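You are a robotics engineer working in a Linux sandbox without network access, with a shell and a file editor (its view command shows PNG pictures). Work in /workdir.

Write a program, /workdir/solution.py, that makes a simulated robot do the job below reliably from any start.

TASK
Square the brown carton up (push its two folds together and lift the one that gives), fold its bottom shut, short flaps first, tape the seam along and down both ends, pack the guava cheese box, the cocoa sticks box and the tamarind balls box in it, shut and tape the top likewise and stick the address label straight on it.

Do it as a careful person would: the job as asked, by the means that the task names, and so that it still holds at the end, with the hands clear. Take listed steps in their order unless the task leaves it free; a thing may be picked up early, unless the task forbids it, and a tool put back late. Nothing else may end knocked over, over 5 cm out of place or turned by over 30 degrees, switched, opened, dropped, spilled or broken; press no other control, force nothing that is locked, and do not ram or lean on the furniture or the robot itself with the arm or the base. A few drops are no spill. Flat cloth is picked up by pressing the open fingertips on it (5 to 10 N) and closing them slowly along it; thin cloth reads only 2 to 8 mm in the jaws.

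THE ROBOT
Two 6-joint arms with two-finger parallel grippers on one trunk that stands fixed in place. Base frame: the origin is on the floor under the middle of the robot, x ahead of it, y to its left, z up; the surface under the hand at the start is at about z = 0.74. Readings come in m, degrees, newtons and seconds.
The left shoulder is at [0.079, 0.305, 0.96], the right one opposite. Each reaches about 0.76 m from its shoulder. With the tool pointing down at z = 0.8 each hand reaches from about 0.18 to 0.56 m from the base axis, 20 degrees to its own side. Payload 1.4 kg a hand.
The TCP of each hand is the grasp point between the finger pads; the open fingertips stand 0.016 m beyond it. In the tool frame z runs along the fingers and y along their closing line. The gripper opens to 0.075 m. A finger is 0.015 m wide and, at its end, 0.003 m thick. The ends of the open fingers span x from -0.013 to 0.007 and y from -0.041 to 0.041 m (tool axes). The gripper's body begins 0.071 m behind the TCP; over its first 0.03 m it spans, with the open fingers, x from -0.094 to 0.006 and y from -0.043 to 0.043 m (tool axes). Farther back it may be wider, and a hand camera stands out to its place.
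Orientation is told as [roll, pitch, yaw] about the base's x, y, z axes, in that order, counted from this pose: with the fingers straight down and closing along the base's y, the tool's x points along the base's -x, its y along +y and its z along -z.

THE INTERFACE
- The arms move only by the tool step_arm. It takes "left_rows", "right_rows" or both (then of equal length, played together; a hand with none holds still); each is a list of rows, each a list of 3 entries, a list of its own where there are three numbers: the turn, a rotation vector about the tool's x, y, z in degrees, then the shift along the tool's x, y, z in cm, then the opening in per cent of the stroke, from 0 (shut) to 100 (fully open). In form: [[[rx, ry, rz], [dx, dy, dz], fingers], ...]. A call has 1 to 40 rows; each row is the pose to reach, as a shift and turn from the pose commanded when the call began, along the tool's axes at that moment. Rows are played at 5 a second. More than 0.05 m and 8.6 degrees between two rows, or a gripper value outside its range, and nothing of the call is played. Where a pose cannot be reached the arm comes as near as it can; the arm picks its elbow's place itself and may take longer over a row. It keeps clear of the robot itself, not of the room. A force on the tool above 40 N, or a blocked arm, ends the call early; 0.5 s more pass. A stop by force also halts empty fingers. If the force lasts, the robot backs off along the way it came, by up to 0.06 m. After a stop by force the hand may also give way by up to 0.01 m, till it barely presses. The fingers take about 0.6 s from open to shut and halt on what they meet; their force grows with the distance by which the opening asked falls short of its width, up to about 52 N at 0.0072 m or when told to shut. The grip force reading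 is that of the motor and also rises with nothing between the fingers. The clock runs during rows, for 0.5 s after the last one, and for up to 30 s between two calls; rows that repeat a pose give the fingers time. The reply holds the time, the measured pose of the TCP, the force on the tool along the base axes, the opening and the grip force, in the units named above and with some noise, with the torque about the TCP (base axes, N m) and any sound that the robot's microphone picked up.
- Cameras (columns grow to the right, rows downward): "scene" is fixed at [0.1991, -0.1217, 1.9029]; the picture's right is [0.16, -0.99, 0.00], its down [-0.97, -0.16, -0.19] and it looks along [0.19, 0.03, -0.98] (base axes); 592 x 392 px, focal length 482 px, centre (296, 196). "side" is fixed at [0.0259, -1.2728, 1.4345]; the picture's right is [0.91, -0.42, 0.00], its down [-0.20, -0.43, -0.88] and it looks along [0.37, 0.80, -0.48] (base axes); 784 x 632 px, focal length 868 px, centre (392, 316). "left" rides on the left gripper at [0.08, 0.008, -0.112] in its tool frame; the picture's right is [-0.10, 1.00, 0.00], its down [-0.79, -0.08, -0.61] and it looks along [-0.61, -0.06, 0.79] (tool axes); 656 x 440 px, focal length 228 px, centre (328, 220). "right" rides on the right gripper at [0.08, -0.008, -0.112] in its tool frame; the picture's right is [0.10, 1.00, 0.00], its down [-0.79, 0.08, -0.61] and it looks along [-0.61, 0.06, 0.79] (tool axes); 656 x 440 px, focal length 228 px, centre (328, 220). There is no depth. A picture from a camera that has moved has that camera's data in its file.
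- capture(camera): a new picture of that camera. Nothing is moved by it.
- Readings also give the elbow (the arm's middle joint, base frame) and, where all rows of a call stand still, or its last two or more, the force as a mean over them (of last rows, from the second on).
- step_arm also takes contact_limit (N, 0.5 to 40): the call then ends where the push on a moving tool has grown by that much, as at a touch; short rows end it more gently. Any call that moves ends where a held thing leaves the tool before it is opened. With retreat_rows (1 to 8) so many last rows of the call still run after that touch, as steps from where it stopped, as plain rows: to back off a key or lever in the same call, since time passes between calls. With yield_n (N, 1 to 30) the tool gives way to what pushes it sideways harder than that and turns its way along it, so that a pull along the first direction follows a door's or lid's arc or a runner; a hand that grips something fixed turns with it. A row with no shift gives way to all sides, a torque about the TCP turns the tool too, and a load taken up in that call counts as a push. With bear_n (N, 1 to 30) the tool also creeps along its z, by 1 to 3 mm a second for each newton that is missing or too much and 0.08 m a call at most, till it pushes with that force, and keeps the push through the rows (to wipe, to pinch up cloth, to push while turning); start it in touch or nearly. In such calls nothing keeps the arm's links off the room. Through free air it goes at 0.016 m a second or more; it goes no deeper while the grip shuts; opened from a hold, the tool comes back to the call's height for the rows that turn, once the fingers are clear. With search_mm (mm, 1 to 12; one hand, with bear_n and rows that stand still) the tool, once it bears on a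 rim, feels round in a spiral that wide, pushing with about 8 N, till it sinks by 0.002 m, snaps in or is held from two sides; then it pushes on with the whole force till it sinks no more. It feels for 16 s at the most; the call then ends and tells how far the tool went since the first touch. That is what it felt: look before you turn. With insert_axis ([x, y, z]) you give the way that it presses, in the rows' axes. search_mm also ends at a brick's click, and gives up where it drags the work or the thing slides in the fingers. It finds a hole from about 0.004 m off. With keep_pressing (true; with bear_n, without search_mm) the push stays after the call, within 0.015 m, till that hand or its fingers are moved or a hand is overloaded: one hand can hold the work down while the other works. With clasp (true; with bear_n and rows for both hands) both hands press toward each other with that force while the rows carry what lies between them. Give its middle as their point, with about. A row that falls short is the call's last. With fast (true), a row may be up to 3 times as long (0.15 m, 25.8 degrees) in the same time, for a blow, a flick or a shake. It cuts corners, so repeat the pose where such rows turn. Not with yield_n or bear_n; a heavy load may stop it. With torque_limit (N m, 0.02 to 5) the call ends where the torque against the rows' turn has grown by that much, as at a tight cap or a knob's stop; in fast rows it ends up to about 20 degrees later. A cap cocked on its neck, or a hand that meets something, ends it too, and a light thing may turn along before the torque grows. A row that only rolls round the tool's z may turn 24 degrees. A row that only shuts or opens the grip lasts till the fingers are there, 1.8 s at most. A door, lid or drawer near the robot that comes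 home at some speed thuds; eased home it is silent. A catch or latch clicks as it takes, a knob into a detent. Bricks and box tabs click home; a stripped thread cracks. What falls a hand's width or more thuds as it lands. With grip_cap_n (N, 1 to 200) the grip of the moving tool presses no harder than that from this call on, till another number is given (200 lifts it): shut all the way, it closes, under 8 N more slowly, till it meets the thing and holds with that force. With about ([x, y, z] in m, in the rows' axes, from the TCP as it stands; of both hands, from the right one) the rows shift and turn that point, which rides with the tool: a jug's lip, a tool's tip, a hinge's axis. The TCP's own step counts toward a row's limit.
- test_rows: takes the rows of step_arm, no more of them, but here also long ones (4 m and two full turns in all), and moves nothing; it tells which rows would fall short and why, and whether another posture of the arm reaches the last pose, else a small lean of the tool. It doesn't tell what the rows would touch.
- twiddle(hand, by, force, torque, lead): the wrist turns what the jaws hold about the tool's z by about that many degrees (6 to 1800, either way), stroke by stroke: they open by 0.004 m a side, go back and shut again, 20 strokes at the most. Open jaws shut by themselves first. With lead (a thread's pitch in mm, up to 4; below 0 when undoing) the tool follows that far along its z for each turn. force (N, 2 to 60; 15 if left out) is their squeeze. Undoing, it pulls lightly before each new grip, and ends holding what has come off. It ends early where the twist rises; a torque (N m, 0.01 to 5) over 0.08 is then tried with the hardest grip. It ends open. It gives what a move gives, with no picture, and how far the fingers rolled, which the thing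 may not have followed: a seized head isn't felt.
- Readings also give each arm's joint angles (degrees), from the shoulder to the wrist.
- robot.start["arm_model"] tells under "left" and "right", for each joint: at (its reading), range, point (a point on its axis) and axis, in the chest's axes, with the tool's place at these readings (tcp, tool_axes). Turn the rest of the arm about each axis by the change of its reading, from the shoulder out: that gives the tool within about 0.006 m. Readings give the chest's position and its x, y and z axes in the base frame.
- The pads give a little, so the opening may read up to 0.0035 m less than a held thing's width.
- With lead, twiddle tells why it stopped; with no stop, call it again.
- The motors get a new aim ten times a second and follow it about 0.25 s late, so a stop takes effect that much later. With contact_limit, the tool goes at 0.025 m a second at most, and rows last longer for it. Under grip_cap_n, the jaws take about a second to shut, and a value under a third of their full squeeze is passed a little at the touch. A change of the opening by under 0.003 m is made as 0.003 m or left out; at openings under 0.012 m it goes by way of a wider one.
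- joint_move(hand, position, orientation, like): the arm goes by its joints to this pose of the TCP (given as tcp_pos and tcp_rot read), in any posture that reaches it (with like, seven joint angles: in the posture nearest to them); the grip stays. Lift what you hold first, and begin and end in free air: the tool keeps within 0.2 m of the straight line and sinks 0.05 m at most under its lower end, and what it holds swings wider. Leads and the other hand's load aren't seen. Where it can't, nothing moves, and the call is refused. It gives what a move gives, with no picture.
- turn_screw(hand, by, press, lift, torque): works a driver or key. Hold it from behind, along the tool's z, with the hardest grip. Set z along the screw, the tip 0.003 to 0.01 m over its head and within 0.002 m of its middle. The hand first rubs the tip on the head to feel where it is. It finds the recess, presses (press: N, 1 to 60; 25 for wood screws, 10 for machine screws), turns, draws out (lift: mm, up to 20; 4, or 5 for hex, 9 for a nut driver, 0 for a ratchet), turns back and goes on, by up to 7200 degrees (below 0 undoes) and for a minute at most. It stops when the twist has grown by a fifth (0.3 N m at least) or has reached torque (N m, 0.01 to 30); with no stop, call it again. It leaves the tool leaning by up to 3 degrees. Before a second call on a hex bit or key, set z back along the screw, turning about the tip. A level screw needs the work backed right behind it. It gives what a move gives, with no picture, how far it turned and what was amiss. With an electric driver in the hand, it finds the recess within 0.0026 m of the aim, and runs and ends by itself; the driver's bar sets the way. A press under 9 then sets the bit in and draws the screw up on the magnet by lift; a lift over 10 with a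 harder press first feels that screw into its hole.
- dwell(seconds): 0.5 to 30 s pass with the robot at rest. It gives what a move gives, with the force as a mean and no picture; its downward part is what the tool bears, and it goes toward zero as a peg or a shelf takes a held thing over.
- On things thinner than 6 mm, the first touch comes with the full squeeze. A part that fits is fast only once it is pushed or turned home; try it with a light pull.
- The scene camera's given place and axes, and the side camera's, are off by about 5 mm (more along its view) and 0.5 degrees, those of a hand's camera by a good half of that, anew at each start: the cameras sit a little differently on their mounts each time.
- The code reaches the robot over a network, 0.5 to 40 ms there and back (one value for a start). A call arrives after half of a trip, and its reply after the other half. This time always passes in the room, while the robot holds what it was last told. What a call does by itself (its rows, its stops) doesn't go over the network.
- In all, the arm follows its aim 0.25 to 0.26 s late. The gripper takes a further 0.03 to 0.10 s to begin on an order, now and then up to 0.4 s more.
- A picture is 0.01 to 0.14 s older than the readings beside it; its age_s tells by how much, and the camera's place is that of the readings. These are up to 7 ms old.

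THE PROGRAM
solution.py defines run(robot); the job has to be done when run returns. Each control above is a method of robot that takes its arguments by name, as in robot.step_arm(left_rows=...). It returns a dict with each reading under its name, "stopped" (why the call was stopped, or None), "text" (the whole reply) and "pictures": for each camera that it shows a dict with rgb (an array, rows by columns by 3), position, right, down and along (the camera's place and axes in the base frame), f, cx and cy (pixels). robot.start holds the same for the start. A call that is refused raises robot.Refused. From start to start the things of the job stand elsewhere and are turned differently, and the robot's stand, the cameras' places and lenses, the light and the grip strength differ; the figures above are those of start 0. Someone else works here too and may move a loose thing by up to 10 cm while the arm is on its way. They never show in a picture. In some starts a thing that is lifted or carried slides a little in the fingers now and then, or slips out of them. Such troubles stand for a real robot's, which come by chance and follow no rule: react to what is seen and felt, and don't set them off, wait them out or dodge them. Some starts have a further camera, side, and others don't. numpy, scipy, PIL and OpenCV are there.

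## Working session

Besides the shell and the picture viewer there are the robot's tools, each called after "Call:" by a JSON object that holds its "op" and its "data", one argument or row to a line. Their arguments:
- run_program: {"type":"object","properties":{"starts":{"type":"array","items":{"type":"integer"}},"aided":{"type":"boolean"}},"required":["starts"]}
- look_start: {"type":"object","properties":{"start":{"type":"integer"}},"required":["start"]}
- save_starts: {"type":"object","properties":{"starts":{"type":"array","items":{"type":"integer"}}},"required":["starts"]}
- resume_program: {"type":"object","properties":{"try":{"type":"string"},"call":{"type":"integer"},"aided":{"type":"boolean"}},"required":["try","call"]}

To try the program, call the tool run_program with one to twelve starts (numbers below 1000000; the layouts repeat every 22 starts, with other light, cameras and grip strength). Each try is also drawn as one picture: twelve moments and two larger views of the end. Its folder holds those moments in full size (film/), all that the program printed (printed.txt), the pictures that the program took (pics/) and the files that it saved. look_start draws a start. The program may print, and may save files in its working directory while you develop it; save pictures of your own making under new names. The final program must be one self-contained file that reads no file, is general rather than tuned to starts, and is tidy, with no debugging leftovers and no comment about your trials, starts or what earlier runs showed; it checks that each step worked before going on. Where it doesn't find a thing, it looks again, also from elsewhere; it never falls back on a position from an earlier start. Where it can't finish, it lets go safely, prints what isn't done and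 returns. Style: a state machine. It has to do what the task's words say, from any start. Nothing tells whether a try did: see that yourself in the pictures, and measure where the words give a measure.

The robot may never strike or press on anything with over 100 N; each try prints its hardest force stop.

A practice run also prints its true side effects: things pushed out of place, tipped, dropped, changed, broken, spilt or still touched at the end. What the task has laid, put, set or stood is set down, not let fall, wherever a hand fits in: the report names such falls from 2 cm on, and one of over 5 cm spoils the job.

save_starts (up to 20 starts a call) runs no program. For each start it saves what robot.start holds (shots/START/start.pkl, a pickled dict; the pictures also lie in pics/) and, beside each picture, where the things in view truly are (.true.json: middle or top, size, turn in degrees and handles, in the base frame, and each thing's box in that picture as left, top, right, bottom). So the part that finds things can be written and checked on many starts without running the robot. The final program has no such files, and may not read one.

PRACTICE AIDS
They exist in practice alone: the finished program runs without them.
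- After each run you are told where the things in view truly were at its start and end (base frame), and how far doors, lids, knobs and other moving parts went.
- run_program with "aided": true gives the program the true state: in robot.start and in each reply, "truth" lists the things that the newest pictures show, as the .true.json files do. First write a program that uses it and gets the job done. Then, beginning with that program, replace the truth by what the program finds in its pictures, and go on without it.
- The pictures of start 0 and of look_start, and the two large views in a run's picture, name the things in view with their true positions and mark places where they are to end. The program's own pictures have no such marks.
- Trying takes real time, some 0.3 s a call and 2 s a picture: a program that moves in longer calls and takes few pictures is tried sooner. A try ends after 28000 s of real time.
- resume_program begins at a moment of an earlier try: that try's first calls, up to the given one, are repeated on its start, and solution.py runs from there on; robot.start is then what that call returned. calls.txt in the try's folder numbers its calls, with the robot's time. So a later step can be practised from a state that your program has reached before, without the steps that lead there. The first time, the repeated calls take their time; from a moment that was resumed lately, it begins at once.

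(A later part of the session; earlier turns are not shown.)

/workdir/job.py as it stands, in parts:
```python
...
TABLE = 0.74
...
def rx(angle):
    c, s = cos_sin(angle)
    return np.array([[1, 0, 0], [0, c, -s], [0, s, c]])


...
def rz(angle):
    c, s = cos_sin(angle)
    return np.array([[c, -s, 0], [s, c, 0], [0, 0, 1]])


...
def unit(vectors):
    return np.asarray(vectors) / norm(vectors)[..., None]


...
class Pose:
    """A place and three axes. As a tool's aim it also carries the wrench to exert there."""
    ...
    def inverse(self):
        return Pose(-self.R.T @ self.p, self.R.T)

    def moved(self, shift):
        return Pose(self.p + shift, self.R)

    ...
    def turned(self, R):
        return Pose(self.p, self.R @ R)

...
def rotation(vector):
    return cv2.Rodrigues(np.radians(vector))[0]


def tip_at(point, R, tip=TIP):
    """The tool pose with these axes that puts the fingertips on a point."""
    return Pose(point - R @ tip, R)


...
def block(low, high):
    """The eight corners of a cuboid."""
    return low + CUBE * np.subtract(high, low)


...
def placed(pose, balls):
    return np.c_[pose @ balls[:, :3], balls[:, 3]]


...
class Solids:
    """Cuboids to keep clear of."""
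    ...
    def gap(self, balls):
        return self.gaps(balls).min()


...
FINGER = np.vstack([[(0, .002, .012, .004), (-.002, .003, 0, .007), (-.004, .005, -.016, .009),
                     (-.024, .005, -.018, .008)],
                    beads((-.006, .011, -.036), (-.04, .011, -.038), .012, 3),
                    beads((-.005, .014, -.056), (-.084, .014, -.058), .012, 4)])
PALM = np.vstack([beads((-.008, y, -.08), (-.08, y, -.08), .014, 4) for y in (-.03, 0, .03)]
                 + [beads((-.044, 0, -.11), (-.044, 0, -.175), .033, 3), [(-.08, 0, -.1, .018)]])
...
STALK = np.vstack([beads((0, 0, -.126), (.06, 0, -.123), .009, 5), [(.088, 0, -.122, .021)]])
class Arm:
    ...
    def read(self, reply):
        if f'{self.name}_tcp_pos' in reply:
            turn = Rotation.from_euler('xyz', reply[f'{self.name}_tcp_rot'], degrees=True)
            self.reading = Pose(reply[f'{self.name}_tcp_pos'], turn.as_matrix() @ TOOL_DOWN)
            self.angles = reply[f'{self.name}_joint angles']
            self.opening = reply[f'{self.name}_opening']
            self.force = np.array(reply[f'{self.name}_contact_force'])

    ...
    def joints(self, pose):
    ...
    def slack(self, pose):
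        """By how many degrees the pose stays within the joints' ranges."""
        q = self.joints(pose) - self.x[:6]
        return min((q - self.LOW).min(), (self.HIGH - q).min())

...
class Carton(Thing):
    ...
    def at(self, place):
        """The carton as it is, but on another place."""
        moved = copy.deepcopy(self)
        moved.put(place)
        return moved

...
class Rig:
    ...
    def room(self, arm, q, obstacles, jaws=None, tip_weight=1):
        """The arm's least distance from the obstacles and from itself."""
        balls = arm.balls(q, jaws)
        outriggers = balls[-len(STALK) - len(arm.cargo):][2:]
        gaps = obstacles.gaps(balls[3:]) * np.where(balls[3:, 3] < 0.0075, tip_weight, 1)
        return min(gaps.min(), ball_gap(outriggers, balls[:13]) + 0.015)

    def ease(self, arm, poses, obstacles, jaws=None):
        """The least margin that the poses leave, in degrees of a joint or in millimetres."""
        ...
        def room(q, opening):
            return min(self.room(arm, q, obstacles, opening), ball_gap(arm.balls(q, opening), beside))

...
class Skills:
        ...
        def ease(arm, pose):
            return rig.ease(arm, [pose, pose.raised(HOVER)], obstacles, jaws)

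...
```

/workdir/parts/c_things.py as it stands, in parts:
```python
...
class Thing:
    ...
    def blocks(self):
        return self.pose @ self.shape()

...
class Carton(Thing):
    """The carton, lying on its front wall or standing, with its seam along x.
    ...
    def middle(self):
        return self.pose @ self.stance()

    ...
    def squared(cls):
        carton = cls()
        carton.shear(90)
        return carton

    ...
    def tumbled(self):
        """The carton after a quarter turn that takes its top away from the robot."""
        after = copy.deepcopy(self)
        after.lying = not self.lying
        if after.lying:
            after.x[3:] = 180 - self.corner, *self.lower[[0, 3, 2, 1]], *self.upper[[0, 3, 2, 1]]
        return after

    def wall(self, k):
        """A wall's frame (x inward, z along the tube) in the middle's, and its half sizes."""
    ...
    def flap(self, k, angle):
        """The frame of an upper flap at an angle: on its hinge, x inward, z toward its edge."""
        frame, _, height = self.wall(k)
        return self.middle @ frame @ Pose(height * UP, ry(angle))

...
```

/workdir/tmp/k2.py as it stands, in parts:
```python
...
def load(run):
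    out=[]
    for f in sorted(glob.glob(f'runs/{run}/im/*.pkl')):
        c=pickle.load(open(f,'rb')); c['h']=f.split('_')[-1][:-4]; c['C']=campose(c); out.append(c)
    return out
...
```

```bash
cd /workdir && cat parts/h_job.py; cat harness.py; cat exp.py; cat R G M
```

```text
# ------------------------------------------------------------------------------ the job

class Job(Skills):
    """The states of the job. Each looks at how things stand, and does what is left to do."""

    def __init__(self, robot):
        super().__init__(robot)
        self.bench = self.squaring_place = self.tumbling_place = None
        self.turning_spot = self.zones = self.gun_home = None

    # -------------------------------------------------------------------------- getting ready

    def survey(self):
        """Find all things, and calibrate the arms and the cameras on them."""
        rig, world = self.rig, self.world
        self.park(*rig.arms)
        views = [rig.look(rig.scene)]
        world.find_table(views)
        for thing in world.things:
            world.locate(thing, views)
        for arm in rig.arms:
            for pose in self.survey_poses(arm):
                rig.travel(arm, pose)
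                views.append(rig.look(arm))
            self.park(arm)
        fingers = [fingertip_term([view for view in views if view.owner is arm]) for arm in rig.arms]
        if self.carton.on_table or world.locate(self.carton, views):
            world.calibrate(views, [self.carton], (30, 20, 12, 8, 5), fingers)
        missing = [thing for thing in world.things if not world.locate(thing, views)]
        if missing or not world.locate_label(views):
            raise Trouble(f'the {(missing + [self.label])[0].name} is not to be seen')
        world.orient_flat_carton(views)
        world.calibrate(views, world.things + [self.label], (6, 4, 3, 2, 2), fingers)
        world.find_table(views)
        for arm in rig.arms:
            arm.goal = arm.pose
        self.gun_home = self.gun.pose

    def survey_poses(self, arm, count=10):
        """Poses well above the table, in postures that differ as much as they can."""
        random, obstacles = np.random.default_rng(), self.world.obstacles(floor=TABLE + 0.08)
        sights = [self.carton, self.carton, self.gun if arm is self.right else self.world.feeder]
        targets = [thing.pose.p for thing in sights if thing.on_table] or [BEST_BENCH]
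        poses = (viewpoint(random.choice(targets), aim(*random.uniform((-110, 15, -150), (110, 90, 150))),
                           random.uniform(0.25, 0.42)) for _ in range(4000))
        poses = list(itertools.islice((pose for pose in poses if self.rig.ease(arm, [pose], obstacles) > 25), 60))
        q = np.array([arm.joints(pose) for pose in [arm.goal] + poses])
        distances, chosen, tour = norm(q[:, None] - q), [0], [0]
        for _ in range(count):
            chosen.append(distances[chosen].min(0).argmax())
        while set(chosen) - set(tour):
            tour.append(min(set(chosen) - set(tour), key=lambda k: distances[tour[-1], k]))
        return [poses[k - 1] for k in tour[1:]]

    def lay_out(self):
        """Choose where to square the carton and where to work on it, clear of what has to stay."""
        rig, world, carton = self.rig, self.world, self.carton
        loose = [carton, self.gun, *world.boxes]
        obstacles, standing = world.obstacles(loose), world.obstacles(loose, floor=TABLE - 0.1)
        box = lattice((-0.11, -0.135, 0), (0.11, 0.135, 0.15))

        def places(turns):
            options = itertools.product(grid(BEST_BENCH - (0.03, 0.04, 0), 0.09, 0.12, 0.01), turns)
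            options = sorted(options, key=lambda option: norm(np.r_[option[0] - BEST_BENCH, option[1] / 200]))
            return (Pose(spot, rz(BENCH_YAW + turn)) for spot, turn in options)

        def room(place, points):
            return min(1000 * standing.gap(placed(place, points)) - 12, 1000 * world.depth_on_top(place.p) - 90)

        def squaring_ease(place):
            return least(lambda: room(place, lattice((-0.2, -0.125, 0), (0.25, 0.125, 0.07))),
                         lambda: rig.ease(self.left, [place @ FOLD_STOP], standing, 0),
                         lambda: rig.ease(self.right, [place @ fold_grip(a) for a in (2, 70, 140)], standing, 0))

        def tumbling_ease(place):
            lying = Carton.squared().at(place)
            upright = lying.tumbled()
            upright.lower[:] = 90
            return least(lambda: room(place, box), lambda: Clasp(rig, lying, upright, obstacles).ease)

        self.bench = choose(places([0]), lambda place: room(place, box), 'find room to work')
        self.squaring_place = choose(places([0, -8, 8, -16]), squaring_ease, 'find room to square the carton')
        self.tumbling_place = choose(itertools.islice(places([0, -8, 8]), 0, None, 7), tumbling_ease,
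                                     'find room to turn the carton over')
        goal = self.flat_goal.p
        self.turning_spot = choose(
            by_distance(grid(goal, 0.14, 0.14, 0.02), goal),
            lambda spot: min(min(1000 * standing.gap(placed(pose, FLAT_SHEET)), 1000 * world.depth_on_top(pose.p) - 60)
                             for pose in self.sliding_path(spot)[1:]), 'turn the flat carton', 25)
        self.zones = [self.bench @ block((-0.2, -0.16, 0), (0.25, 0.16, 0.2)),
                      self.squaring_place @ block((-0.18, -0.15, 0), (0.35, 0.15, 0.2)),
                      self.tumbling_place @ block((-0.2, -0.15, 0), (0.25, 0.15, 0.2)),
                      self.tumbling_place @ block((-0.34, -0.06, 0), (0, 0.06, 0.2))]

    @property
    def flat_goal(self):
        return self.squaring_place @ Pose((Carton.WIDTH / 2, 0, 0))

    def sliding_path(self, spot):
        """The flat carton's poses on its way: to a spot, round on it, and on to its goal."""
        start, goal = self.carton.pose, self.flat_goal
        corners = [start, Pose(spot, start.R), Pose(spot, goal.R), goal]
        if norm(start.turn_to(goal)) < 10:
            corners = [start, goal]
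        return [start] + [a.toward(b, share) for a, b in zip(corners, corners[1:]) for share in np.linspace(0.2, 1, 5)]

    def make_room(self):
        """Move the boxes out of the carton's way, and the gun to where it can be taken up."""
        rig, gun = self.rig, self.gun
        zones = self.zones + [pose @ block((-0.21, -0.155, 0), (0.21, 0.155, 0.1))
                              for pose in self.sliding_path(self.turning_spot)[1:]]
        for box in sorted(self.world.boxes, key=lambda box: box.x[0]):
            if Solids(zones).gap(placed(box.pose, box.balls)) < -0.008:
                spots = by_distance(grid((0.35, 0.15), 0.2, 0.3, 0.02), HANDOVER)
                self.carry_box(box, itertools.islice(self.free_places(box, zones, spots, range(-90, 270, 30)), 200))
        obstacles = self.world.obstacles(but=[gun])

        def takeable(place):
            return rig.ease(self.right, [(place @ gun.GRIP).raised(height) for height in (0, HOVER)], obstacles, GUN_JAWS)

        if takeable(gun.pose) < 4 or Solids(zones).gap(placed(gun.pose, gun.balls)) < -0.008:
            places = self.free_places(gun, zones, grid(gun.x, 0.1, 0.12, 0.02), gun.x[2] + np.arange(0, 66, 5), 0.015)
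            places = sorted(places, key=lambda place: norm(np.r_[place.p - gun.pose.p, gun.pose.turn_to(place) / 600]))
            self.slide_gun(itertools.islice((place for place in places if takeable(place) > 9), 20))
            raise Moved('the tape gun has been moved')

    def slide_carton(self):
        """Slide and turn the flat carton, stroke by stroke, to where it is to be squared."""
        for _ in range(16):
            turn = self.carton.pose.turn_to(self.flat_goal)[2]
            spot, tolerance = (self.turning_spot, 0.04) if abs(turn) > 6 else (self.flat_goal.p, 0.012)
            if norm(self.carton.pose.p - spot) > tolerance:
                self.drag(spot)
            elif abs(turn) > 6:
                self.nudge(turn)
            else:
                return
        raise Trouble('the flat carton does not come to its place')

    def drag(self, spot):
        """Drag the flat carton under two fingertips to a spot."""
        rig, carton, arm = self.rig, self.carton, self.right
        obstacles = self.world.obstacles(but=[carton])

        def way(shift):
            return [arm.upright(place + (shift, 0, 0.009)) for place in (carton.pose.p, spot)]

        shift = choose((0, -0.03, -0.06, -0.09), lambda shift: rig.ease(arm, way(shift), obstacles), 'drag the carton')
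        self.park(self.left)
        self.approach(carton, {arm: way(shift)[0].raised(HOVER)}, FULL_OPENING)
        first, last = way(shift)
        self.close_in({arm: [first.raised(0.015), first]}, 0.03)
        rig.shove(arm, last, 6)
        rig.move(arm, last, last.raised(HOVER))
        carton.x[:2] = spot[:2]
        self.find(carton, arm)

    def nudge(self, turn):
        """Turn the flat carton by a part of an angle, pushing at its edge next to a corner."""
        rig, carton = self.rig, self.carton
        obstacles, standing = (self.world.obstacles([carton], floor) for floor in (TABLE - 0.01, TABLE - 0.1))

        def stroke(arm, point, inward, angle):
            pivot = Pose(np.cross(UP, inward) * 0.11 ** 2 / np.cross(point, inward)[2])
            places = [carton.pose @ pivot.turned(rz(share * angle)) @ pivot.inverse() for share in np.linspace(0, 1, 5)]
            tips = [places[0] @ (point - 0.028 * inward)] + [place @ (point - 0.002 * inward) for place in places]
            return places, [arm.upright(tip + 0.002 * UP) for tip in tips]

        def ease(option):
            places, way = stroke(*option)
            return min(rig.ease(option[0], way + [way[0].raised(HOVER), way[-1].raised(HOVER)], obstacles, 0),
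                       1000 * self.world.depth_on_top(places[-1].p) - 50,
                       *[1000 * standing.gap(placed(place, FLAT_SHEET)) for place in places[1:]])

        sense = np.sign(turn)
        pushes = [(arm, end * np.array(point), end * np.array(inward)) for arm in rig.arms[::-1] for end in (1, -1)
                  for point, inward in (((0.145, -0.122 * sense, 0), (0, sense, 0)), ((0.177, 0.095 * sense, 0), (-1, 0, 0)))]
        pushes.sort(key=lambda push: norm(stroke(*push, 20 * sense)[0][-1].p - self.turning_spot))
        option = choose([(*push, sense * min(abs(turn), most)) for most in (35, 20, 10) for push in pushes],
                        ease, 'turn the flat carton', 12)
        arm = option[0]
        self.park(rig.other(arm))
        self.approach(carton, {arm: stroke(*option)[1][0].raised(HOVER)}, 0)
        places, way = stroke(*option)
        self.close_in({arm: [way[0].raised(0.012)] + way})
        rig.move(arm, way[-1].raised(HOVER))
        carton.put(places[-1])
        self.find(carton, arm)

    # -------------------------------------------------------------------------- the carton

    def square(self):
        """Open the carton, and bend it as far past square as it then springs back."""
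        for height in (0.0035, 0.0015, 0.0055, 0) * 2:
            if self.carton.corner > 84.5:
                return
            self.push_folds(height)
            self.measure_corner()
        raise Trouble('the carton does not stay square')

    def push_folds(self, height, bend=145):
        """Push the two folds together, lift the one that gives and swing it over to an angle.

        The flat carton gives only to a push between its two layers, at this height over the table.
        """
        rig, carton, left, right = self.rig, self.carton, self.left, self.right
        start, inset = carton.corner, 0.008 * (carton.corner > 55)

        def fold(corner):
            return carton.base @ fold_grip(corner).moved((-inset, 0, height))

        def pushed(corner):
            push, down = (np.interp(corner, FOLD_FORCES[0], forces) for forces in FOLD_FORCES[1:])
            return {left: stop.pressing(0.9 * push * outward - 6 * UP),
                    right: fold(corner).pressing(-push * outward - down * UP)}

        def swing(first, last, arms=rig.arms):
            rig.move_together({arm: [pushed(corner)[arm] for corner in np.linspace(first, last, 8)] for arm in arms}, 0.04)
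            return norm(left.pose @ TIP - right.pose @ TIP)

        self.approach(carton, {left: (carton.base @ FOLD_STOP).raised(0.05), right: fold(start).backed(0.06)}, 0)
        stop, outward = carton.base @ FOLD_STOP, carton.base.R[:, 0]
        self.touch_down(left, stop)
        if start < 6:
            height += self.touch_down(right, fold(2).moved(0.014 * outward - height * UP))
            rig.move(right, fold(2).moved(0.014 * outward), fold(2), speed=0.03)
            if swing(2, 2) - swing(2, 45) < 0.012:
                swing(45, 2)
                rig.move_together({left: [stop, stop.backed(0.05)], right: [fold(2), fold(2).backed(0.05)]})
                return
            start = 45
        else:
            self.close_in({right: [fold(start).backed(0.015), fold(start)]})
        swing(start, 94)
        rig.move(left, stop, stop.backed(0.01), stop.moved(0.06 * UP - 0.15 * outward))
        swing(94, bend, [right])
        rig.move(right, *[fold(corner).pressing(-down * UP) for corner, down in np.linspace((bend, 4), (92, 0), 6)],
                 fold(88).backed(0.06), speed=0.06)
        carton.shear(88)

    def measure_corner(self):
        """See at what angle the walls of the lying carton have come to rest."""
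        rig, carton = self.rig, self.carton
        for arm in rig.arms:
            self.face(arm, carton.base.p + 0.07 * UP)
        evidence = self.world.evidence(carton, [rig.look(owner) for owner in (rig.scene, *rig.arms)])

        def fits(corner):
            carton.shear(corner)
            return agreement(evidence, carton.pose @ inner_points(carton, 300)[None]).mean()

        carton.shear(max(range(2, 110, 3), key=fits))
        self.find(carton, *rig.arms)

    def carry(self, clasp):
        """Carry the carton between both hands, as planned."""
        rig, carton = self.rig, self.carton
        self.approach(carton, {arm: clasp.way(arm)[0] for arm in rig.arms}, clasp.jaws)
        ways = {arm: clasp.way(arm) for arm in rig.arms}
        self.close_in({arm: way[1:] for arm, way in ways.items()}, 0.06)
        carton.x, carton.lying = clasp.after.x.copy(), clasp.after.lying
        self.look_over()

    def centre(self, place):
        """Set the carton on a place, unless it stands there."""
        carton = self.carton
        if norm(carton.pose.p - place.p) > 0.012 or norm(carton.pose.turn_to(place)) > 3:
            clasps = [Clasp(self.rig, carton, carton.at(place), self.world.obstacles(but=[carton]))]
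            self.carry(choose(clasps, lambda clasp: clasp.ease, 'shift the carton'))

    def tumble(self):
        """Give the carton a quarter turn, its top away from the robot."""
        carton, obstacles = self.carton, self.world.obstacles(but=[self.carton])

        def clasps():
            return [Clasp(self.rig, carton, carton.tumbled().at(place), obstacles)
                    for place in (self.bench, self.tumbling_place)]

        if max(clasp.ease for clasp in clasps()) < 5:
            self.centre(self.tumbling_place)
        self.carry(choose(clasps(), lambda clasp: clasp.ease, 'turn the carton over', 5))

    def stand_up(self):
        self.tumble()
        self.centre(self.bench)

    def look_over(self):
        for arm in self.rig.arms:
            self.face(arm, self.carton.rim.p)
        self.find(self.carton, *self.rig.arms)


BEST_BENCH = np.array([0.425, -0.11, TABLE])
BENCH_YAW = -94
HANDOVER = np.array([0.33, 0.06, TABLE])
FLAT_SHEET = lattice((-0.178, -0.122, 0), (0.178, 0.122, 0))
FOLD_STOP = tip_at((-Carton.LENGTH / 2 - 0.007, 0, 0.0015), aim(0, 55, -90))
FOLD_FORCES = ((2, 15, 30, 45, 65, 94, 115, 140), (15, 15, 12, 8, 6, 3.5, 0.5, 0), (0, 1, 2, 3, 5, 10, 9, 6))


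def fold_grip(corner):
    """The pose that pushes at the free fold, in the frame of the wall on the table."""
    c, s = cos_sin(corner)
    return tip_at((Carton.LENGTH / 2 + Carton.WIDTH * c, 0, Carton.WIDTH * s - 0.0034), aim(180, 45, 90))


STATES = [('survey the table', Job.survey),
          ('lay out the work', Job.lay_out),
          ('make room', Job.make_room),
          ('slide the flat carton into reach', Job.slide_carton),
          ('square the carton up', Job.square),
          ('stand it on its top', Job.stand_up),
          ('look', Job.look_over)]
"""Dev wrapper: runs job.STATES with logging, overlays, pickles and resume."""
import os,sys,glob,pickle,traceback,time,json
from dev import *
CFG=json.load(open('/workdir/cfg.json'))
def log(*a):
    with open('log.txt','a') as f: print(*a,file=f)
class Spy:
    def __init__(s,robot): s.r=robot; s.start=robot.start; s.Refused=robot.Refused; s.n=0; s.t=robot.start['time']; s.truth={}; s.fresh=set()
    def __getattr__(s,name):
        def f(**kw):
            try: r=getattr(s.r,name)(**kw)
            except s.Refused as e: log('   REFUSED',name,e); raise
            s.n+=1; s.t=r.get('time',s.t)
            if name!='capture': s.fresh=set()
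            else:
                for t in r.get('truth') or []: k=t['name'].replace('brown carton ',''); s.truth[k]=t; s.fresh.add(k)
            h=[l for l in r['text'].splitlines() if l.startswith('heard')]
            if r.get('stopped') or h or 'out of reach' in r['text']: log(f'   [{s.n}]',r.get('stopped') or '',*h,*[l[:200] for l in r['text'].splitlines() if 'out of reach' in l])
            return r
        return f
def carton_truth(spy):
    t={k:v for k,v in spy.truth.items() if k in spy.fresh}; g=lambda n:t.get(n,{}).get('now',np.nan); c=t.get('brown carton',{})
    P=[(np.array(t[a]['pivot'])+t[b]['pivot'])/2 for a,b in(('front top flap','back bottom flap'),('back top flap','front bottom flap'),('left top flap','right bottom flap'),('right top flap','left bottom flap')) if a in t and b in t]
    f=lambda l:' '.join(f'{v:.0f}' for v in l)
    return f"mid {np.mean(P,0) if P else None} yaw {c.get('yaw')} wall {g('left wall'):.1f} botLFRB {f([g(x+' bottom flap') for x in('left','front','right','back')])} top {f([g(x+' top flap') for x in('left','front','right','back')])}"
def instrument(spy):
    os.makedirs('im',exist_ok=True); os.makedirs('st',exist_ok=True)
    locate=World.locate
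    def loc(w,thing,views,*a,**k):
        before=thing.x.copy()
        if len(views)<=3 and CFG.get('keep',1): pickle.dump((w,thing,views,spy.truth),open(f'im/{spy.n:04d}.pkl','wb'))
        ok=locate(w,thing,views,*a,**k)
        if len(views)>3 and ok: return ok
        tr=''
        if thing is w.carton: tr=carton_truth(spy)
        elif thing in true_xy(spy.truth,w): tr=true_xy(spy.truth,w)[thing]
        ag=agreement(w.evidence(thing,views),thing.pose@inner_points(thing)[None]).mean()
        if len(views)>1 or not ok: log(f'  [{spy.n}] {thing.name[:5]} {"" if ok else "LOST"} {ag:.2f}',thing.x[:2],' '.join(f'{v:.0f}' for v in thing.x[2:]),'|',tr)
        if 1<len(views)<=3: sheet([overlay(v,[thing],at=thing.blocks().mean((0,1)),half=0.22 if thing in(w.carton,w.gun) else 0.12,px=300) for v in views],f'im/{spy.n:04d}.png')
        return ok
    World.locate=loc
    def peek(j,tag='',cams=('side','scene')):
        ims=[]
        for c in cams:
            if c in spy.start['pictures'] or c!='side' or getattr(j,'has_side',0):
                p=spy.capture(camera=c)['pictures'][c]; v=View(p,{'left':j.left,'right':j.right}.get(c) or Mount(),j.rig.arms,{})
                ims.append(overlay(v,[],at=j.carton.middle.p+(0,0,0.03),half=0.24,px=300))
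        sheet(ims,f'im/{spy.n:04d}p.png')
        log(f'  [{spy.n}] peek {tag}',carton_truth(spy),*[f'{a.name[0]} err {((a.pose@TIP-a.goal@TIP)*1e3).round()} F {a.force.round()}' for a in j.rig.arms])
    Job.peek=peek; job.log=log
    mt=Rig.move_together
    def stepwise(rig,ways,*a,**k):
        t=next(t for t in traceback.extract_stack()[::-1] if t.filename.endswith(('job.py','exp.py')) and t.name!='move'); n=len(next(iter(ways.values())))
        every=CFG.get('step',{}).get(t.name)
        if not every: return mt(rig,ways,*a,**k)
        for i in range(0,n,every):
            mt(rig,{arm:w[i:i+every] for arm,w in ways.items()},*a,**k); spy.job.peek(f'{t.name}:{t.lineno}/{min(i+every,n)}',CFG.get('cams',['side']))
    Rig.move_together=stepwise
def run(robot):
    spy=Spy(robot); instrument(spy); k=0
    if robot.start['time']>0:
        j,k,spy.n,spy.truth=pickle.load(open(CFG['resume'],'rb')); j.rig.robot=spy
        k=[n for n,*_ in job.STATES].index(CFG.get('state') or k)
    else: j=Job(spy); j.has_side='side' in robot.start['pictures']
    fails=0; rounds=0; spy.job=j
    def save(name):
        j.rig.robot=None; pickle.dump((j,name,spy.n,spy.truth),open(f'st/{spy.n}.pkl','wb')); j.rig.robot=spy
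    if CFG.get('exp'):
        import exp
        try: exp.run(j,log,save)
        except Exception: log(traceback.format_exc()[-600:])
        return save('survey the table')
    while k<len(job.STATES):
        name,f,*args=job.STATES[k]; save(name)
        if name==CFG.get('stop'): break
        log(f'[{spy.n}] t={spy.t:.0f} {name}')
        try: f(j,*args); k+=1; rounds=0
        except Moved as e:
            log('   again:',e); rounds+=1
            if rounds>5: break
        except Trouble as e:
            log('   TROUBLE:',e,[f'{t.name}:{t.lineno}' for t in traceback.extract_tb(e.__traceback__)[1:]]); fails+=1; j.peek('trouble')
            if fails>CFG.get('fails',0): break
            j.recover()
        except Exception: log(traceback.format_exc()); break
        if f is Job.survey: log('   ',errs(spy.truth,j.world))
    save(job.STATES[min(k,len(job.STATES)-1)][0]); log(f'[{spy.n}] t={spy.t:.0f} end')
from dev import *
def run(j,log,save):
    rig,c,L,R=j.rig,j.carton,j.left,j.right
    O=j.world.obstacles(but=[c]+j.world.boxes)
    for dips,F in (((10,-26),14),((10,-26),14),((15,-30),14),((15,-30),14),((19,-34),14)):
        k=Clasp(rig,c,c.tumbled().at(Pose((0.40,-0.11,TABLE),rz(-95))),O); k.FORCE=F
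        for a,d in zip(rig.arms,dips):
            k.DIPS=[d]; k.jaws[a]=k.JAWS; st=k.stations(a,k.JAWS); e=lambda g:min(rig.ease(a,[s@g],O,k.JAWS) for s,_ in st); k.grips[a]=max(k.options(a),key=e); log(a.name,d,round(e(k.grips[a])))
        j.approach(c,{a:k.way(a)[0] for a in rig.arms},k.jaws); W={a:k.way(a) for a in rig.arms}
        j.close_in({a:w[1:8] for a,w in W.items()}); j.peek('30',['side'])
        if rig.robot.truth['left wall']['centre'][2]<0.86: return
        rig.move_together({a:w[8:12] for a,w in W.items()},0.06); j.peek('90',['side'])
        if rig.robot.truth['left wall']['centre'][2]<0.86: return
        rig.move_together({a:w[12:] for a,w in W.items()},0.06); c.x,c.lying=k.after.x.copy(),k.after.lying; j.find(c,L,R)
#!/bin/bash
# R try call [state] [stop] : set cfg for a resume
python3 -c "
import json,sys; a=sys.argv[1:]+['','']; json.dump({'resume':f'/workdir/runs/{a[0]}/st/{a[1]}.pkl','state':a[2],'stop':a[3],'exp':'$EXP','step':{k.split(':')[0]:int(k.split(':')[1]) for k in '$STEP'.split()},'cams':'${CAMS:-side}'.split()},open('/workdir/cfg.json','w'))" "$@"; ls /workdir/runs/$1/st/$2.pkl
#!/bin/bash
# logs of the last run(s)
r=$(ls runs | tail -1 | cut -d_ -f1); for d in runs/${1:-$r}_*; do echo "== $d"; cut -c1-${W:-190} $d/log.txt | grep -v "${X:-zzzz}" | tail -${N:-60}; done
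#!/usr/bin/env python3
# M run:n,n,... [run:n,...]  -> packs the harness pictures into tmp/a.png
import sys,glob
from PIL import Image,ImageDraw
ims=[]
for a in sys.argv[1:]:
    r,ns=a.split(':')
    for n in ns.split(','):
        for f in sorted(glob.glob(f'/workdir/runs/{r.replace("_","_start")}/im/'+(f'{int(n):04d}*.png' if n.isdigit() else f'*{n}.png'))):
            im=Image.open(f); ImageDraw.Draw(im).text((3,3),r+':'+f.split('/')[-1][:-4],fill=(255,255,0)); ims.append(im)
x=y=h=0; P=[]
for im in ims:
    if x+im.width>1800: x=0; y+=h; h=0
    P.append((im,x,y)); x+=im.width; h=max(h,im.height)
out=Image.new('RGB',(max(x+im.width for im,x,_ in P),y+h))
for im,x,y in P: out.paste(im,(x,y))
out.save('/workdir/tmp/a.png')
```

View /workdir/start0/pics/000_side.png

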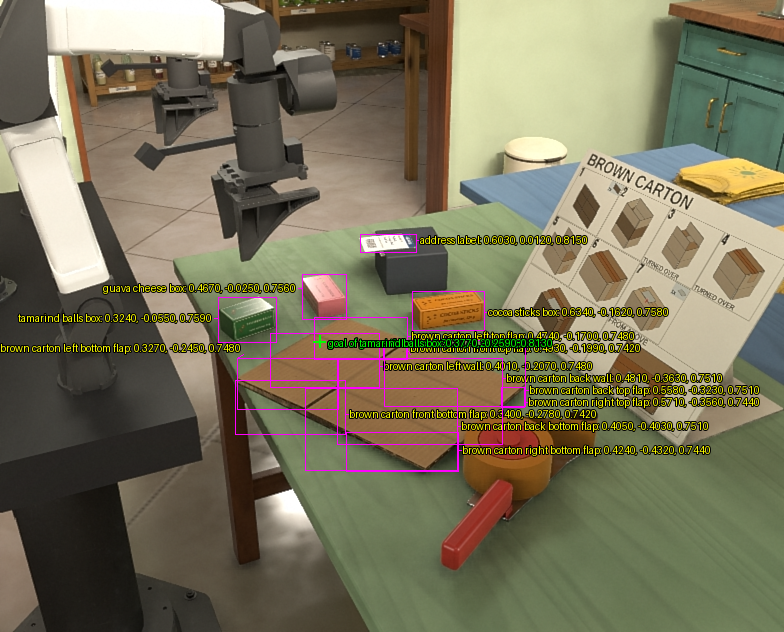

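```bash
cd /workdir && ./M 077_0:p; cat dev.py; cat dry.py; cat D; ls lay tmp | head -120 | tr '\n' ' '
```

```text
import sys,glob,pickle,os,time; sys.path.insert(0,'/workdir')
import job
from job import *
from PIL import Image
np.set_printoptions(suppress=True,linewidth=220,precision=3)
def overlay(v,things,scale=1,at=None,half=0.2,px=360):
    im=v.rgb.copy(); off=np.zeros(2)
    if at is not None:
        c,d=v.project(np.array(at,float)); r=min(v.focal*half/max(d,0.05),300); scale=px/(2*r); off=c-r
        im=cv2.warpAffine(im,np.c_[np.eye(2)*scale,-off*scale],(px,px),flags=cv2.INTER_CUBIC)
    for t in things:
        B=t.blocks() if hasattr(t,'blocks') else t; m=np.zeros(im.shape[:2],np.uint8)
        for p,d in zip(*v.project(B)):
            if d.min()>0.02: cv2.fillConvexPoly(m,cv2.convexHull((((p-off)*scale)*16).astype(np.int32)),1,shift=4)
        cv2.drawContours(im,cv2.findContours(m,cv2.RETR_LIST,cv2.CHAIN_APPROX_NONE)[0],-1,(0,255,255),1)
    return im
def sheet(ims,fn='/workdir/tmp/a.png',n=4):
    ims=list(ims); n=min(n,len(ims)); ims+=[ims[0]*0]*(-len(ims)%n)
    Image.fromarray(np.vstack([np.hstack(ims[i:i+n]) for i in range(0,len(ims),n)])).save(fn)
def true_xy(T,w):
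    out={}
    for th,k in[(w.gun,'red tape gun'),(w.label,'address label'),(w.carton,'brown carton')]+[(b,b.name) for b in w.boxes]:
        if k in T:
            t=T[k]; P=Pose(t['centre'],rz(t['yaw']))
            if th is w.carton: P=P@Pose((0.07,0,0))
            if th is w.label: P=P.turned(rz(90))
            out[th]=np.r_[P.p[:2],P.yaw]
    return out
def errs(T,w):
    return ' '.join(f"{th.name[:4]}({(th.x[0]-x[0])*1e3:.0f},{(th.x[1]-x[1])*1e3:.0f},{nearest(th.x[2]-x[2],0,180 if th in w.boxes else 360):.1f})" for th,x in true_xy(T,w).items())
def compliance(a,P,at=TIP):
    return np.array([(a.order(P.pressing(f,at))@at-a.order(P.pressing(-f,at))@at)/2*1e3 for f in np.eye(3)]).T
def plan_map(j,S=420):
    w=j.world; im=np.full((int(S*0.85),int(S*1.3),3),255,np.uint8)
    uv=lambda p:np.c_[(0.5-p[:,1])*S,(0.85-p[:,0])*S].astype(np.int32)
    def d(B,c):
        for b in B: cv2.polylines(im,[cv2.convexHull(uv(np.asarray(b)))],True,c,1)
    t=w.top; d([(block(-t.half[0],t.half[0])+t.origin[0])@t.axes[0]],(0,160,0)); d([w.leaflet],(0,0,0)); d(j.zones or [],(200,200,255)); d([block((-0.2,-0.42,0.84),(0.15,0.42,0.89))],(120,120,120))
    for th,c in zip(w.things+[w.label],((150,90,30),(255,0,0),(60,60,60),(255,100,160),(255,140,0),(0,160,0),(0,0,255))):
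        if th.on_table: d(th.bulk(),c)
    return im
"""Kinematic dry run from a state pickle: python3 dry.py runs/X/st/N.pkl [first state] [stop]"""
import sys,traceback
from dev import *
def fake(j):
    rig=j.rig; worst={}
    def play(s,paths,**o):
        n=len(next(iter(paths.values()))); j.clock+=n/5+0.5; j.calls+=1
        where=next(f'{t.name}:{t.lineno}' for t in traceback.extract_stack()[::-1] if t.filename.endswith('job.py') and not hasattr(Rig,t.name) and t.name not in('close_in',))
        O=s.world.obstacles([j.carton],TABLE-0.005); C=Solids(j.carton.bulk())
        def note(k,v,lim):
            if v<lim: worst[where,k]=min(round(v,1),worst.get((where,k),99))
        for i in range(n):
            B={}
            for a in s.arms:
                if a in paths:
                    P=paths[a][i]; o_=a.order(P)
                    note(a.name+' step',min(50-1e3*norm(o_.p-a.sent.p),8.6-norm(a.sent.turn_to(o_))),0); a.goal=P; a.sent=o_; a.reading=a.order(P.moved(0))
                    q=a.joints(o_); note(a.name+' slack',min((q-a.LOW).min(),(a.HIGH-q).min()),1); note(a.name+' room',1e3*s.room(a,a.joints(P),O),-1.5 if not where.startswith('take') else -99)
                B[a]=a.balls(a.joints(a.goal))
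            note('arms',1e3*ball_gap(*B.values()),5)
        for a in paths: a.opening=a.jaws or j.fake_opening(a,where)
    Rig.play=play; Rig.get_in_step=lambda s,a:None; Rig.look=lambda s,o:None; Job.peek=lambda *a,**k:None; job.log=lambda *a:None
    Skills.find=lambda s,t,*a:[]; Job.measure_corner=lambda s:[s.face(a,s.carton.base.p+0.07*UP) for a in rig.arms]
    j.fake_opening=lambda a,where:0.02 if a.load is j.gun else 0.045 if where.startswith('take') or a.load else 0.002
    j.clock=j.calls=0
    return worst
def go(f,first=None,stop=None,verbose=True):
    j,name,n,T=pickle.load(open(f,'rb')); worst=fake(j); names=[s[0] for s in STATES]; out=[]
    for name,fn,*args in STATES[names.index(first or name):]:
        if name==stop: break
        t=time.time(); c=j.clock
        try:
            for _ in range(6):
                try: fn(j,*args); break
                except Moved as e: pass
            else: raise Trouble('endless')
        except Trouble as e: out.append(f'  TROUBLE {name}: {e} {[(t.name,t.lineno) for t in traceback.extract_tb(e.__traceback__)[1:-1]]}'); break
        if verbose or time.time()-t>25: out.append(f'  {name}: cpu {time.time()-t:.0f} sim {j.clock-c:.0f}')
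    print(f[-6:-4],*[f'{p.p[0]:.2f},{p.p[1]:.2f},{p.yaw:.0f}' for p in(j.bench,j.squaring_place,getattr(j,'tumbling_place',None)) if p],f'{j.clock:.0f}s',*out,*[f'  {k} {v}' for k,v in worst.items()],sep='\n' if verbose else ' ')
    return j
if __name__=='__main__':
    fs=[a for a in sys.argv[1:] if a.endswith('.pkl')]
    for f in fs: go(f,*[a for a in sys.argv[1:] if a not in fs],verbose=len(fs)==1)
#!/bin/bash
# D [stop] : dry run of all layouts (env LAY)
for n in ${LAY:-$(seq -w 0 21)}; do echo $n; done | OMP_NUM_THREADS=1 OPENBLAS_NUM_THREADS=1 xargs -P2 -I{} python3 -c "import dry; dry.go('syn/{}.pkl','lay out the work','$1' or None,False)" 2>&1 | sort | tr -d "'" | cut -c1-${W:-260}
lay: 0.pkl 12.pkl 14.pkl 6.pkl  tmp: a.png b.png c1.py c2.py col.py d1.py exp_long.py f1.py f2.py f3.py f4.py f5.py free.pkl g1.py g2.py k1.py k2.py k3.py k4.py lay.py m_059_start15.pkl m_059_start3.pkl m_059_start5.pkl ov.py ref_059_start15.pkl ref_059_start3.pkl ref_059_start5.pkl s1.py s2.py t_059_start15.pkl t_059_start3.pkl t_059_start5.pkl v1.py v2.py v3.py v4.py v5.py v6.py v7.py v8.py 
```

```bash
cd /workdir && cat > tmp/p1.py <<'E'
import sys; sys.path.insert(0,'/workdir')
from dev import *
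j,_,_,_=pickle.load(open('syn/00.pkl','rb')); rig=j.rig; w=j.world
O=Solids([block((0.1, -1, 0.5), (1.3, 0.6, TABLE)), block((-0.2, -0.42, 0.84), (0.15, 0.42, 0.89))])
def grips(c):
    out=[]
    for k in (0,2,3):
        wd=c.wall(k)[1]; rest=Solids(np.delete(c.blocks(),3*k+1,0))
        for s in np.array([0,-.35,.35,-.7,.7])*wd:
            for th in range(-70,71,10):
                for cam in (90,-90):
                    F=c.flap(k,0); g=F@tip_at(np.array((0,s,c.FLAP-0.02)),rx(180+th)@rz(cam))
                    fin=FINGER+(0,0.02,0,0); hand=placed(g,np.vstack([PALM,fin,fin*(1,-1,1,1),STALK]))
                    if rest.gap(hand)>0.004 and Solids(c.blocks()).gap(placed(g,np.vstack([PALM,STALK])))>0.008:
                        out.append(((k,round(s,3),th,cam),c.middle.inverse()@g,c.middle.inverse()@g.moved(0.03*F.R[:,2])))
    return out
c0=Carton.squared(); G=grips(c0); print(len(G))
bench=Pose((0.425,-0.11,TABLE),rz(-94))
for a in rig.arms:
    ends={}
    for n,g,pre in G:
        e=[rig.ease(a,[m@g,m@pre],O,0.04) for m in [c0.tumbled().at(bench.turned(rz(t))).middle for t in (0,180)]]
        if max(e)>4: ends[n]=e
    print(a.name,len(ends))
    for X in (0.36,0.39,0.42,0.45):
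      for Y in (-0.11,):
        for yaw in (-150,-135,-120,-110,-102,-94,-80,-65,-50):
            m=c0.at(Pose((X,Y,TABLE),rz(yaw))).middle
            r=[(round(min(max(ends[n]),rig.ease(a,[m@g,m@pre],O,0.04))),n,int(np.argmax(ends[n]))) for n,g,pre in G if n in ends]
            r.sort(reverse=True)
            if r[0][0]>0: print(X,Y,yaw,sum(x[0]>4 for x in r),*[(e,*map(float,n),t) for e,n,t in r[:2]])
E
python3 tmp/p1.py; ./D 'make room' | cut -c1-100
```

```text
224
left 49
0.45 -0.11 -94 0 (2, 2.0, 0.049, 60.0, 90.0, 1) (2, 2.0, 0.024, 60.0, 90.0, 1)
right 110
0.36 -0.11 -135 4 (15, 0.0, -0.049, -60.0, -90.0, 1) (11, 0.0, -0.024, -60.0, -90.0, 1)
0.36 -0.11 -120 5 (22, 0.0, 0.0, -60.0, -90.0, 1) (20, 0.0, -0.024, -60.0, -90.0, 1)
0.39 -0.11 -135 3 (13, 0.0, -0.049, -60.0, -90.0, 1) (9, 0.0, -0.024, -60.0, -90.0, 1)
0.39 -0.11 -120 8 (31, 0.0, -0.024, -60.0, -90.0, 1) (31, 0.0, -0.049, -60.0, -90.0, 1)
0.39 -0.11 -110 3 (18, 0.0, 0.0, -60.0, -90.0, 1) (15, 0.0, -0.024, -60.0, -90.0, 1)
0.42 -0.11 -150 6 (17, 2.0, 0.049, 60.0, 90.0, 1) (16, 2.0, 0.024, 60.0, 90.0, 1)
0.42 -0.11 -135 2 (9, 0.0, -0.049, -60.0, -90.0, 1) (5, 0.0, -0.024, -60.0, -90.0, 1)
0.42 -0.11 -120 13 (30, 0.0, -0.024, -50.0, -90.0, 1) (27, 0.0, 0.0, -50.0, -90.0, 1)
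0.42 -0.11 -110 8 (21, 0.0, 0.024, -50.0, -90.0, 1) (21, 0.0, 0.0, -50.0, -90.0, 1)
0.42 -0.11 -102 5 (13, 0.0, 0.024, -50.0, -90.0, 1) (11, 0.0, 0.0, -60.0, -90.0, 1)
0.42 -0.11 -94 0 (3, 0.0, 0.0, -60.0, -90.0, 1) (3, 0.0, -0.024, -60.0, -90.0, 1)
0.45 -0.11 -150 9 (28, 2.0, 0.049, 60.0, 90.0, 1) (24, 2.0, 0.024, 60.0, 90.0, 1)
0.45 -0.11 -135 6 (17, 2.0, 0.024, 60.0, 90.0, 1) (16, 2.0, 0.0, 60.0, 90.0, 1)
0.45 -0.11 -120 16 (27, 0.0, 0.0, -50.0, -90.0, 1) (27, 0.0, -0.024, -50.0, -90.0, 1)
0.45 -0.11 -110 12 (18, 0.0, 0.024, -40.0, -90.0, 1) (18, 0.0, 0.0, -40.0, -90.0, 1)
0.45 -0.11 -102 8 (8, 0.0, 0.024, -40.0, -90.0, 1) (8, 0.0, 0.024, -50.0, -90.0, 1)
00 0.42,-0.13,-94 0.40,-0.11,-94 0.41,-0.13,-94 0s
01 0.42,-0.11,-94 0.43,-0.11,-94 0.40,-0.17,-86 0s
02 0.43,-0.11,-94 0.43,-0.11,-94 0.43,-0.11,-94 0s
03 0.43,-0.11,-94 0.43,-0.11,-94 0.43,-0.11,-94 0s
04 0.43,-0.11,-94 0.43,-0.14,-94 0.41,-0.12,-94 0s
05 0.43,-0.11,-94 0.42,-0.13,-94 0.43,-0.11,-94 0s
06 0.43,-0.11,-94 0.43,-0.14,-94 0.43,-0.11,-94 0s
07 0.43,-0.11,-94 0.41,-0.18,-94 0.41,-0.12,-94 0s
08 0.43,-0.11,-94 0.43,-0.11,-94 0.43,-0.11,-94 0s
09 0.43,-0.11,-94 0.43,-0.11,-94 0.43,-0.11,-94 0s
10 0.43,-0.11,-94 0.43,-0.11,-94 0.43,-0.11,-94 0s
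11 0.43,-0.15,-94 0.38,-0.11,-86 0.43,-0.13,-102 0s
12 0.43,-0.11,-94 0.43,-0.11,-94 0.41,-0.13,-94 0s
13 0.43,-0.11,-94 0.43,-0.11,-94 0.44,-0.12,-94 0s
14 0.40,-0.17,-94 0.36,-0.10,-86 0.40,-0.18,-94 0s
15 0.43,-0.11,-94 0.42,-0.11,-86 0.43,-0.11,-94 0s
16 0.43,-0.11,-94 0.43,-0.14,-94 0.41,-0.12,-94 0s
17 0.43,-0.11,-94 0.43,-0.11,-94 0.43,-0.13,-102 0s
18 0.39,-0.11,-94 0.40,-0.11,-94 0.41,-0.12,-86 0s
19 0.43,-0.11,-94 0.43,-0.15,-94 0.38,-0.12,-94 0s
20 0.43,-0.11,-94 0.42,-0.13,-94 0.43,-0.11,-94 0s
21 0.43,-0.11,-94 0.43,-0.15,-94 0.44,-0.10,-86 0s
```

```bash
cd /workdir && cat > tmp/p2.py <<'E'
exec(open('tmp/p1.py').read().split('for a in rig.arms')[0])
print([tuple(map(float,n)) for n,_,_ in G if n[0]==3 and n[2]>=50])
def det(a,P): return f"{a.joints(P).round()} sl{a.slack(P):.0f} room{1e3*rig.room(a,a.joints(P),O,0.04):.0f}"
for a in rig.arms:
  for n,g,pre in G:
    if n[0]==3 and abs(n[1])<0.04 and abs(n[2])>=60:
        m=c0.at(Pose((0.42,-0.11,TABLE),rz(-94-16*a.side))).middle; e=c0.tumbled().at(bench).middle
        if a.slack(m@g)>-15 and a.slack(e@g)>-15: print(a.name,*n,det(a,m@g),'|',det(a,e@g))
E
python3 tmp/p2.py
```

```text
224
[(3.0, 0.0, 50.0, 90.0), (3.0, 0.0, 60.0, 90.0), (3.0, -0.037, 50.0, 90.0), (3.0, -0.037, 60.0, 90.0)]
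```

```bash
cd /workdir && sed -i 's/c.FLAP-0.02/c.FLAP-0.017/' tmp/p1.py && sed -i 's/if a.slack(m@g)>-15 and a.slack(e@g)>-15/if n[1]==0 and (m@g).R[1,2]*a.side<0/' tmp/p2.py && python3 tmp/p2.py
```

```text
238
[(3.0, 0.0, 50.0, 90.0), (3.0, 0.0, 60.0, 90.0), (3.0, 0.0, 70.0, 90.0), (3.0, -0.037, 50.0, 90.0), (3.0, -0.037, 60.0, 90.0), (3.0, -0.037, 70.0, 90.0), (3.0, -0.074, 50.0, 90.0)]
left 3 0.0 60 90 [ -47.   48.  149. -107.  -33.   90.] sl-21 room6 | [-32.  53.  44.  44. -50.  43.] sl20 room116
left 3 0.0 70 90 [ -41.   48.  146. -104.  -49.   90.] sl-17 room32 | [-30.  46.  64.  20. -58.  35.] sl29 room112
right 3 0.0 -70 -90 [  -2.   57.  167. -134.   84.  -90.] sl-43 room-15 | [  4.  30.  85.  44.  69. -68.] sl18 room122
right 3 0.0 -60 -90 [   3.   66.  172. -148.   69.  -90.] sl-58 room-44 | [  7.  31.  77.  54.  58. -69.] sl29 room123
```

```bash
cd /workdir && cat > tmp/p3.py <<'E'
exec(open('tmp/p1.py').read().split('def grips')[0])
c0=Carton.squared(); bench=Pose((0.425,-0.11,TABLE),rz(-94))
def g(k,s,r,th,cam,c=c0): return c.middle.inverse()@c.flap(k,0)@tip_at(np.array((0,s,r)),rx(180+th)@rz(cam))
def tilt(P,t):
    ax=unit(np.cross(UP,P.R[:,2])); return tip_at(P@TIP,rotation(ax*t)@P.R)
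def table(a,G,name,pre):
    print(name)
    for X in (0.36,0.39,0.42,0.45):
        row=[]
        for yaw in (-150,-135,-120,-110,-102,-94,-86,-70,-55):
            m=c0.at(Pose((X,-0.12,TABLE),rz(yaw))).middle
            ok=[t for t in range(0,41,4) if rig.ease(a,[tilt(m@G,t),tilt(m@G,t).moved(m.R@pre)],O,0.04)>4]
            row.append(f'{ok[0] if ok else "-":>4}')
        print(' ',X,*row)
L,R=rig.arms
print('       -150 -135 -120 -110 -102  -94  -86  -70  -55')
for th in (50,70): table(L,g(3,0,0.054,th,90),f'left mid {th}',np.array((0,0,0.025)))
table(L,g(3,-0.08,0.048,80,90),'left end 80',np.array((-0.03,0,0)))
table(L,g(3,-0.085,0.03,115,-90),'left end 115 camera down',np.array((-0.03,0,0)))
table(L,g(3,-0.085,0.04,135,90),'left end 135 camera up',np.array((-0.03,0,0)))
table(R,g(3,0.085,0.03,-115,90),'right end 115 camera down',np.array((0.03,0,0)))
table(R,g(3,0.085,0.04,-135,-90),'right end 135 camera up',np.array((0.03,0,0)))
up=c0.tumbled().at(bench).middle
for t in (0,180):
  m=up.turned(rz(t)@rx(180))
  for a,s,sg in ((L,-0.085,1),(R,0.085,-1)):
    if t: s,sg=-s,-sg
    print(a.name,'far' if t else 'near','down',[(th,round(rig.ease(a,[m@g(3,s,0.025,sg*th,-90*sg)],O,0.03))) for th in range(105,131,5)],'up',[(th,round(rig.ease(a,[m@g(3,s,0.035,sg*th,90*sg)],O,0.03))) for th in range(120,146,5)])
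E
python3 tmp/p3.py
```

```text
       -150 -135 -120 -110 -102  -94  -86  -70  -55
left mid 50
  0.36    -   12   40   40   40    -    -   40   40
  0.39    -   12   16   36   40   40   40   40   24
  0.42    -    8   16   16   16   24   28   20   16
  0.45    -    8   12   12   12   12   16   16   16
left mid 70
  0.36    -    -   12   40   40   40   40   40   40
  0.39    -    -   12   12   16   40   40   40   32
  0.42    -    -    8   12   12   12   16   16   16
  0.45    -    -    8   12   12   12   12   12   12
left end 80
  0.36    -    -    -    -   12   20   40    -    -
  0.39    -    -    -    -    -   16   16   40   40
  0.42    -    -    -    -    8   12   16   16   40
  0.45    -    -    -    -    8   12   16   16   16
left end 115 camera down
  0.36    -    -    -   40   20   12   12   12   16
  0.39    -    -    -    -   28   12   12    8   16
  0.42    -    -    -    -   40   12   12    4   12
  0.45    -    -    -    -    -   20   12    4    8
left end 135 camera up
  0.36    -    -    -    -    -    -    -    -    -
  0.39    -    -    -    -    -    -    -    -   12
  0.42    -    -    -    -    -    -    -    -    8
  0.45    -    -    -    -    -    -    -    -    8
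right end 115 camera down
  0.36   40   24   16   16   24   36    -    -    -
  0.39   36   16   12   16   28   40    -    -    -
  0.42   32   16   12   16   28    -    -    -    -
  0.45   24    8   12   20   32    -    -    -    -
right end 135 camera up
  0.36    -    -    -    -    -    -    -    -    -
  0.39    -    -    -    -    -    -    -    -    -
  0.42    -    -    -    -    -    -    -    -    -
  0.45    -    -    -    -    -    -    -    -    -
left near down [(105, -24), (110, -10), (115, 4), (120, 18), (125, 32), (130, 43)] up [(120, -11), (125, -9), (130, -7), (135, -6), (140, -6), (145, -6)]
right near down [(105, 0), (110, -10), (115, 4), (120, 18), (125, 28), (130, 32)] up [(120, -11), (125, -2), (130, 8), (135, 17), (140, 27), (145, 29)]
left far down [(105, -24), (110, -10), (115, 4), (120, 18), (125, 32), (130, 39)] up [(120, -2), (125, -2), (130, 2), (135, 3), (140, 3), (145, 3)]
right far down [(105, -24), (110, -10), (115, 4), (120, 18), (125, 27), (130, 30)] up [(120, -11), (125, -2), (130, 8), (135, 17), (140, 27), (145, 28)]
```

```bash
cd /workdir && cat > tmp/p4.py <<'E'
exec(open('tmp/p1.py').read().split('for a in rig.arms')[0])
for a in rig.arms:
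    ends={}
    for n,g,pre in G:
        if n[0]==3: continue
        e={t:rig.ease(a,[m@g,m@pre],O,0.04) for t in range(-180,180,20) for m in [c0.tumbled().at(Pose((0.39,-0.1,TABLE),rz(-94+t))).middle]}
        e=[t for t in e if e[t]>8]
        if e: ends[n]=e
    print(a.name,len(ends))
    for X,Y in ((0.36,-0.1),(0.39,-0.11),(0.43,-0.11),(0.41,-0.18)):
        for yaw in (-110,-102,-94,-86):
            m=c0.at(Pose((X,Y,TABLE),rz(yaw))).middle
            r=[(round(rig.ease(a,[m@g,m@pre],O,0.04)),n,ends[n]) for n,g,pre in G if n in ends]
            r.sort(reverse=True)
            if r[0][0]>0: print(X,Y,yaw,sum(x[0]>8 for x in r),*[(e,*map(float,n),t) for e,n,t in r[:1]])
E
python3 tmp/p4.py
```

```text
238
left 82
0.43 -0.11 -94 0 (4, 2.0, 0.049, 70.0, 90.0, [-180, -160, 100, 120, 140, 160])
0.43 -0.11 -86 0 (3, 0.0, -0.049, -70.0, -90.0, [-180, 60, 80, 100, 120, 140, 160])
right 102
0.39 -0.11 -110 3 (19, 0.0, -0.049, -70.0, -90.0, [-180, -160, -140, -120, -100, -80, 140, 160])
0.39 -0.11 -102 0 (4, 0.0, -0.049, -70.0, -90.0, [-180, -160, -140, -120, -100, -80, 140, 160])
0.43 -0.11 -110 9 (20, 0.0, 0.024, -50.0, -90.0, [-180, -160, -140, -120, -100, 160])
0.43 -0.11 -102 5 (12, 0.0, 0.024, -50.0, -90.0, [-180, -160, -140, -120, -100, 160])
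0.43 -0.11 -94 0 (3, 0.0, 0.024, -50.0, -90.0, [-180, -160, -140, -120, -100, 160])
0.41 -0.18 -110 6 (18, 0.0, 0.024, -50.0, -90.0, [-180, -160, -140, -120, -100, 160])
0.41 -0.18 -102 0 (7, 0.0, 0.0, -60.0, -90.0, [-180, -160, -140, -120, -100, 160])
```

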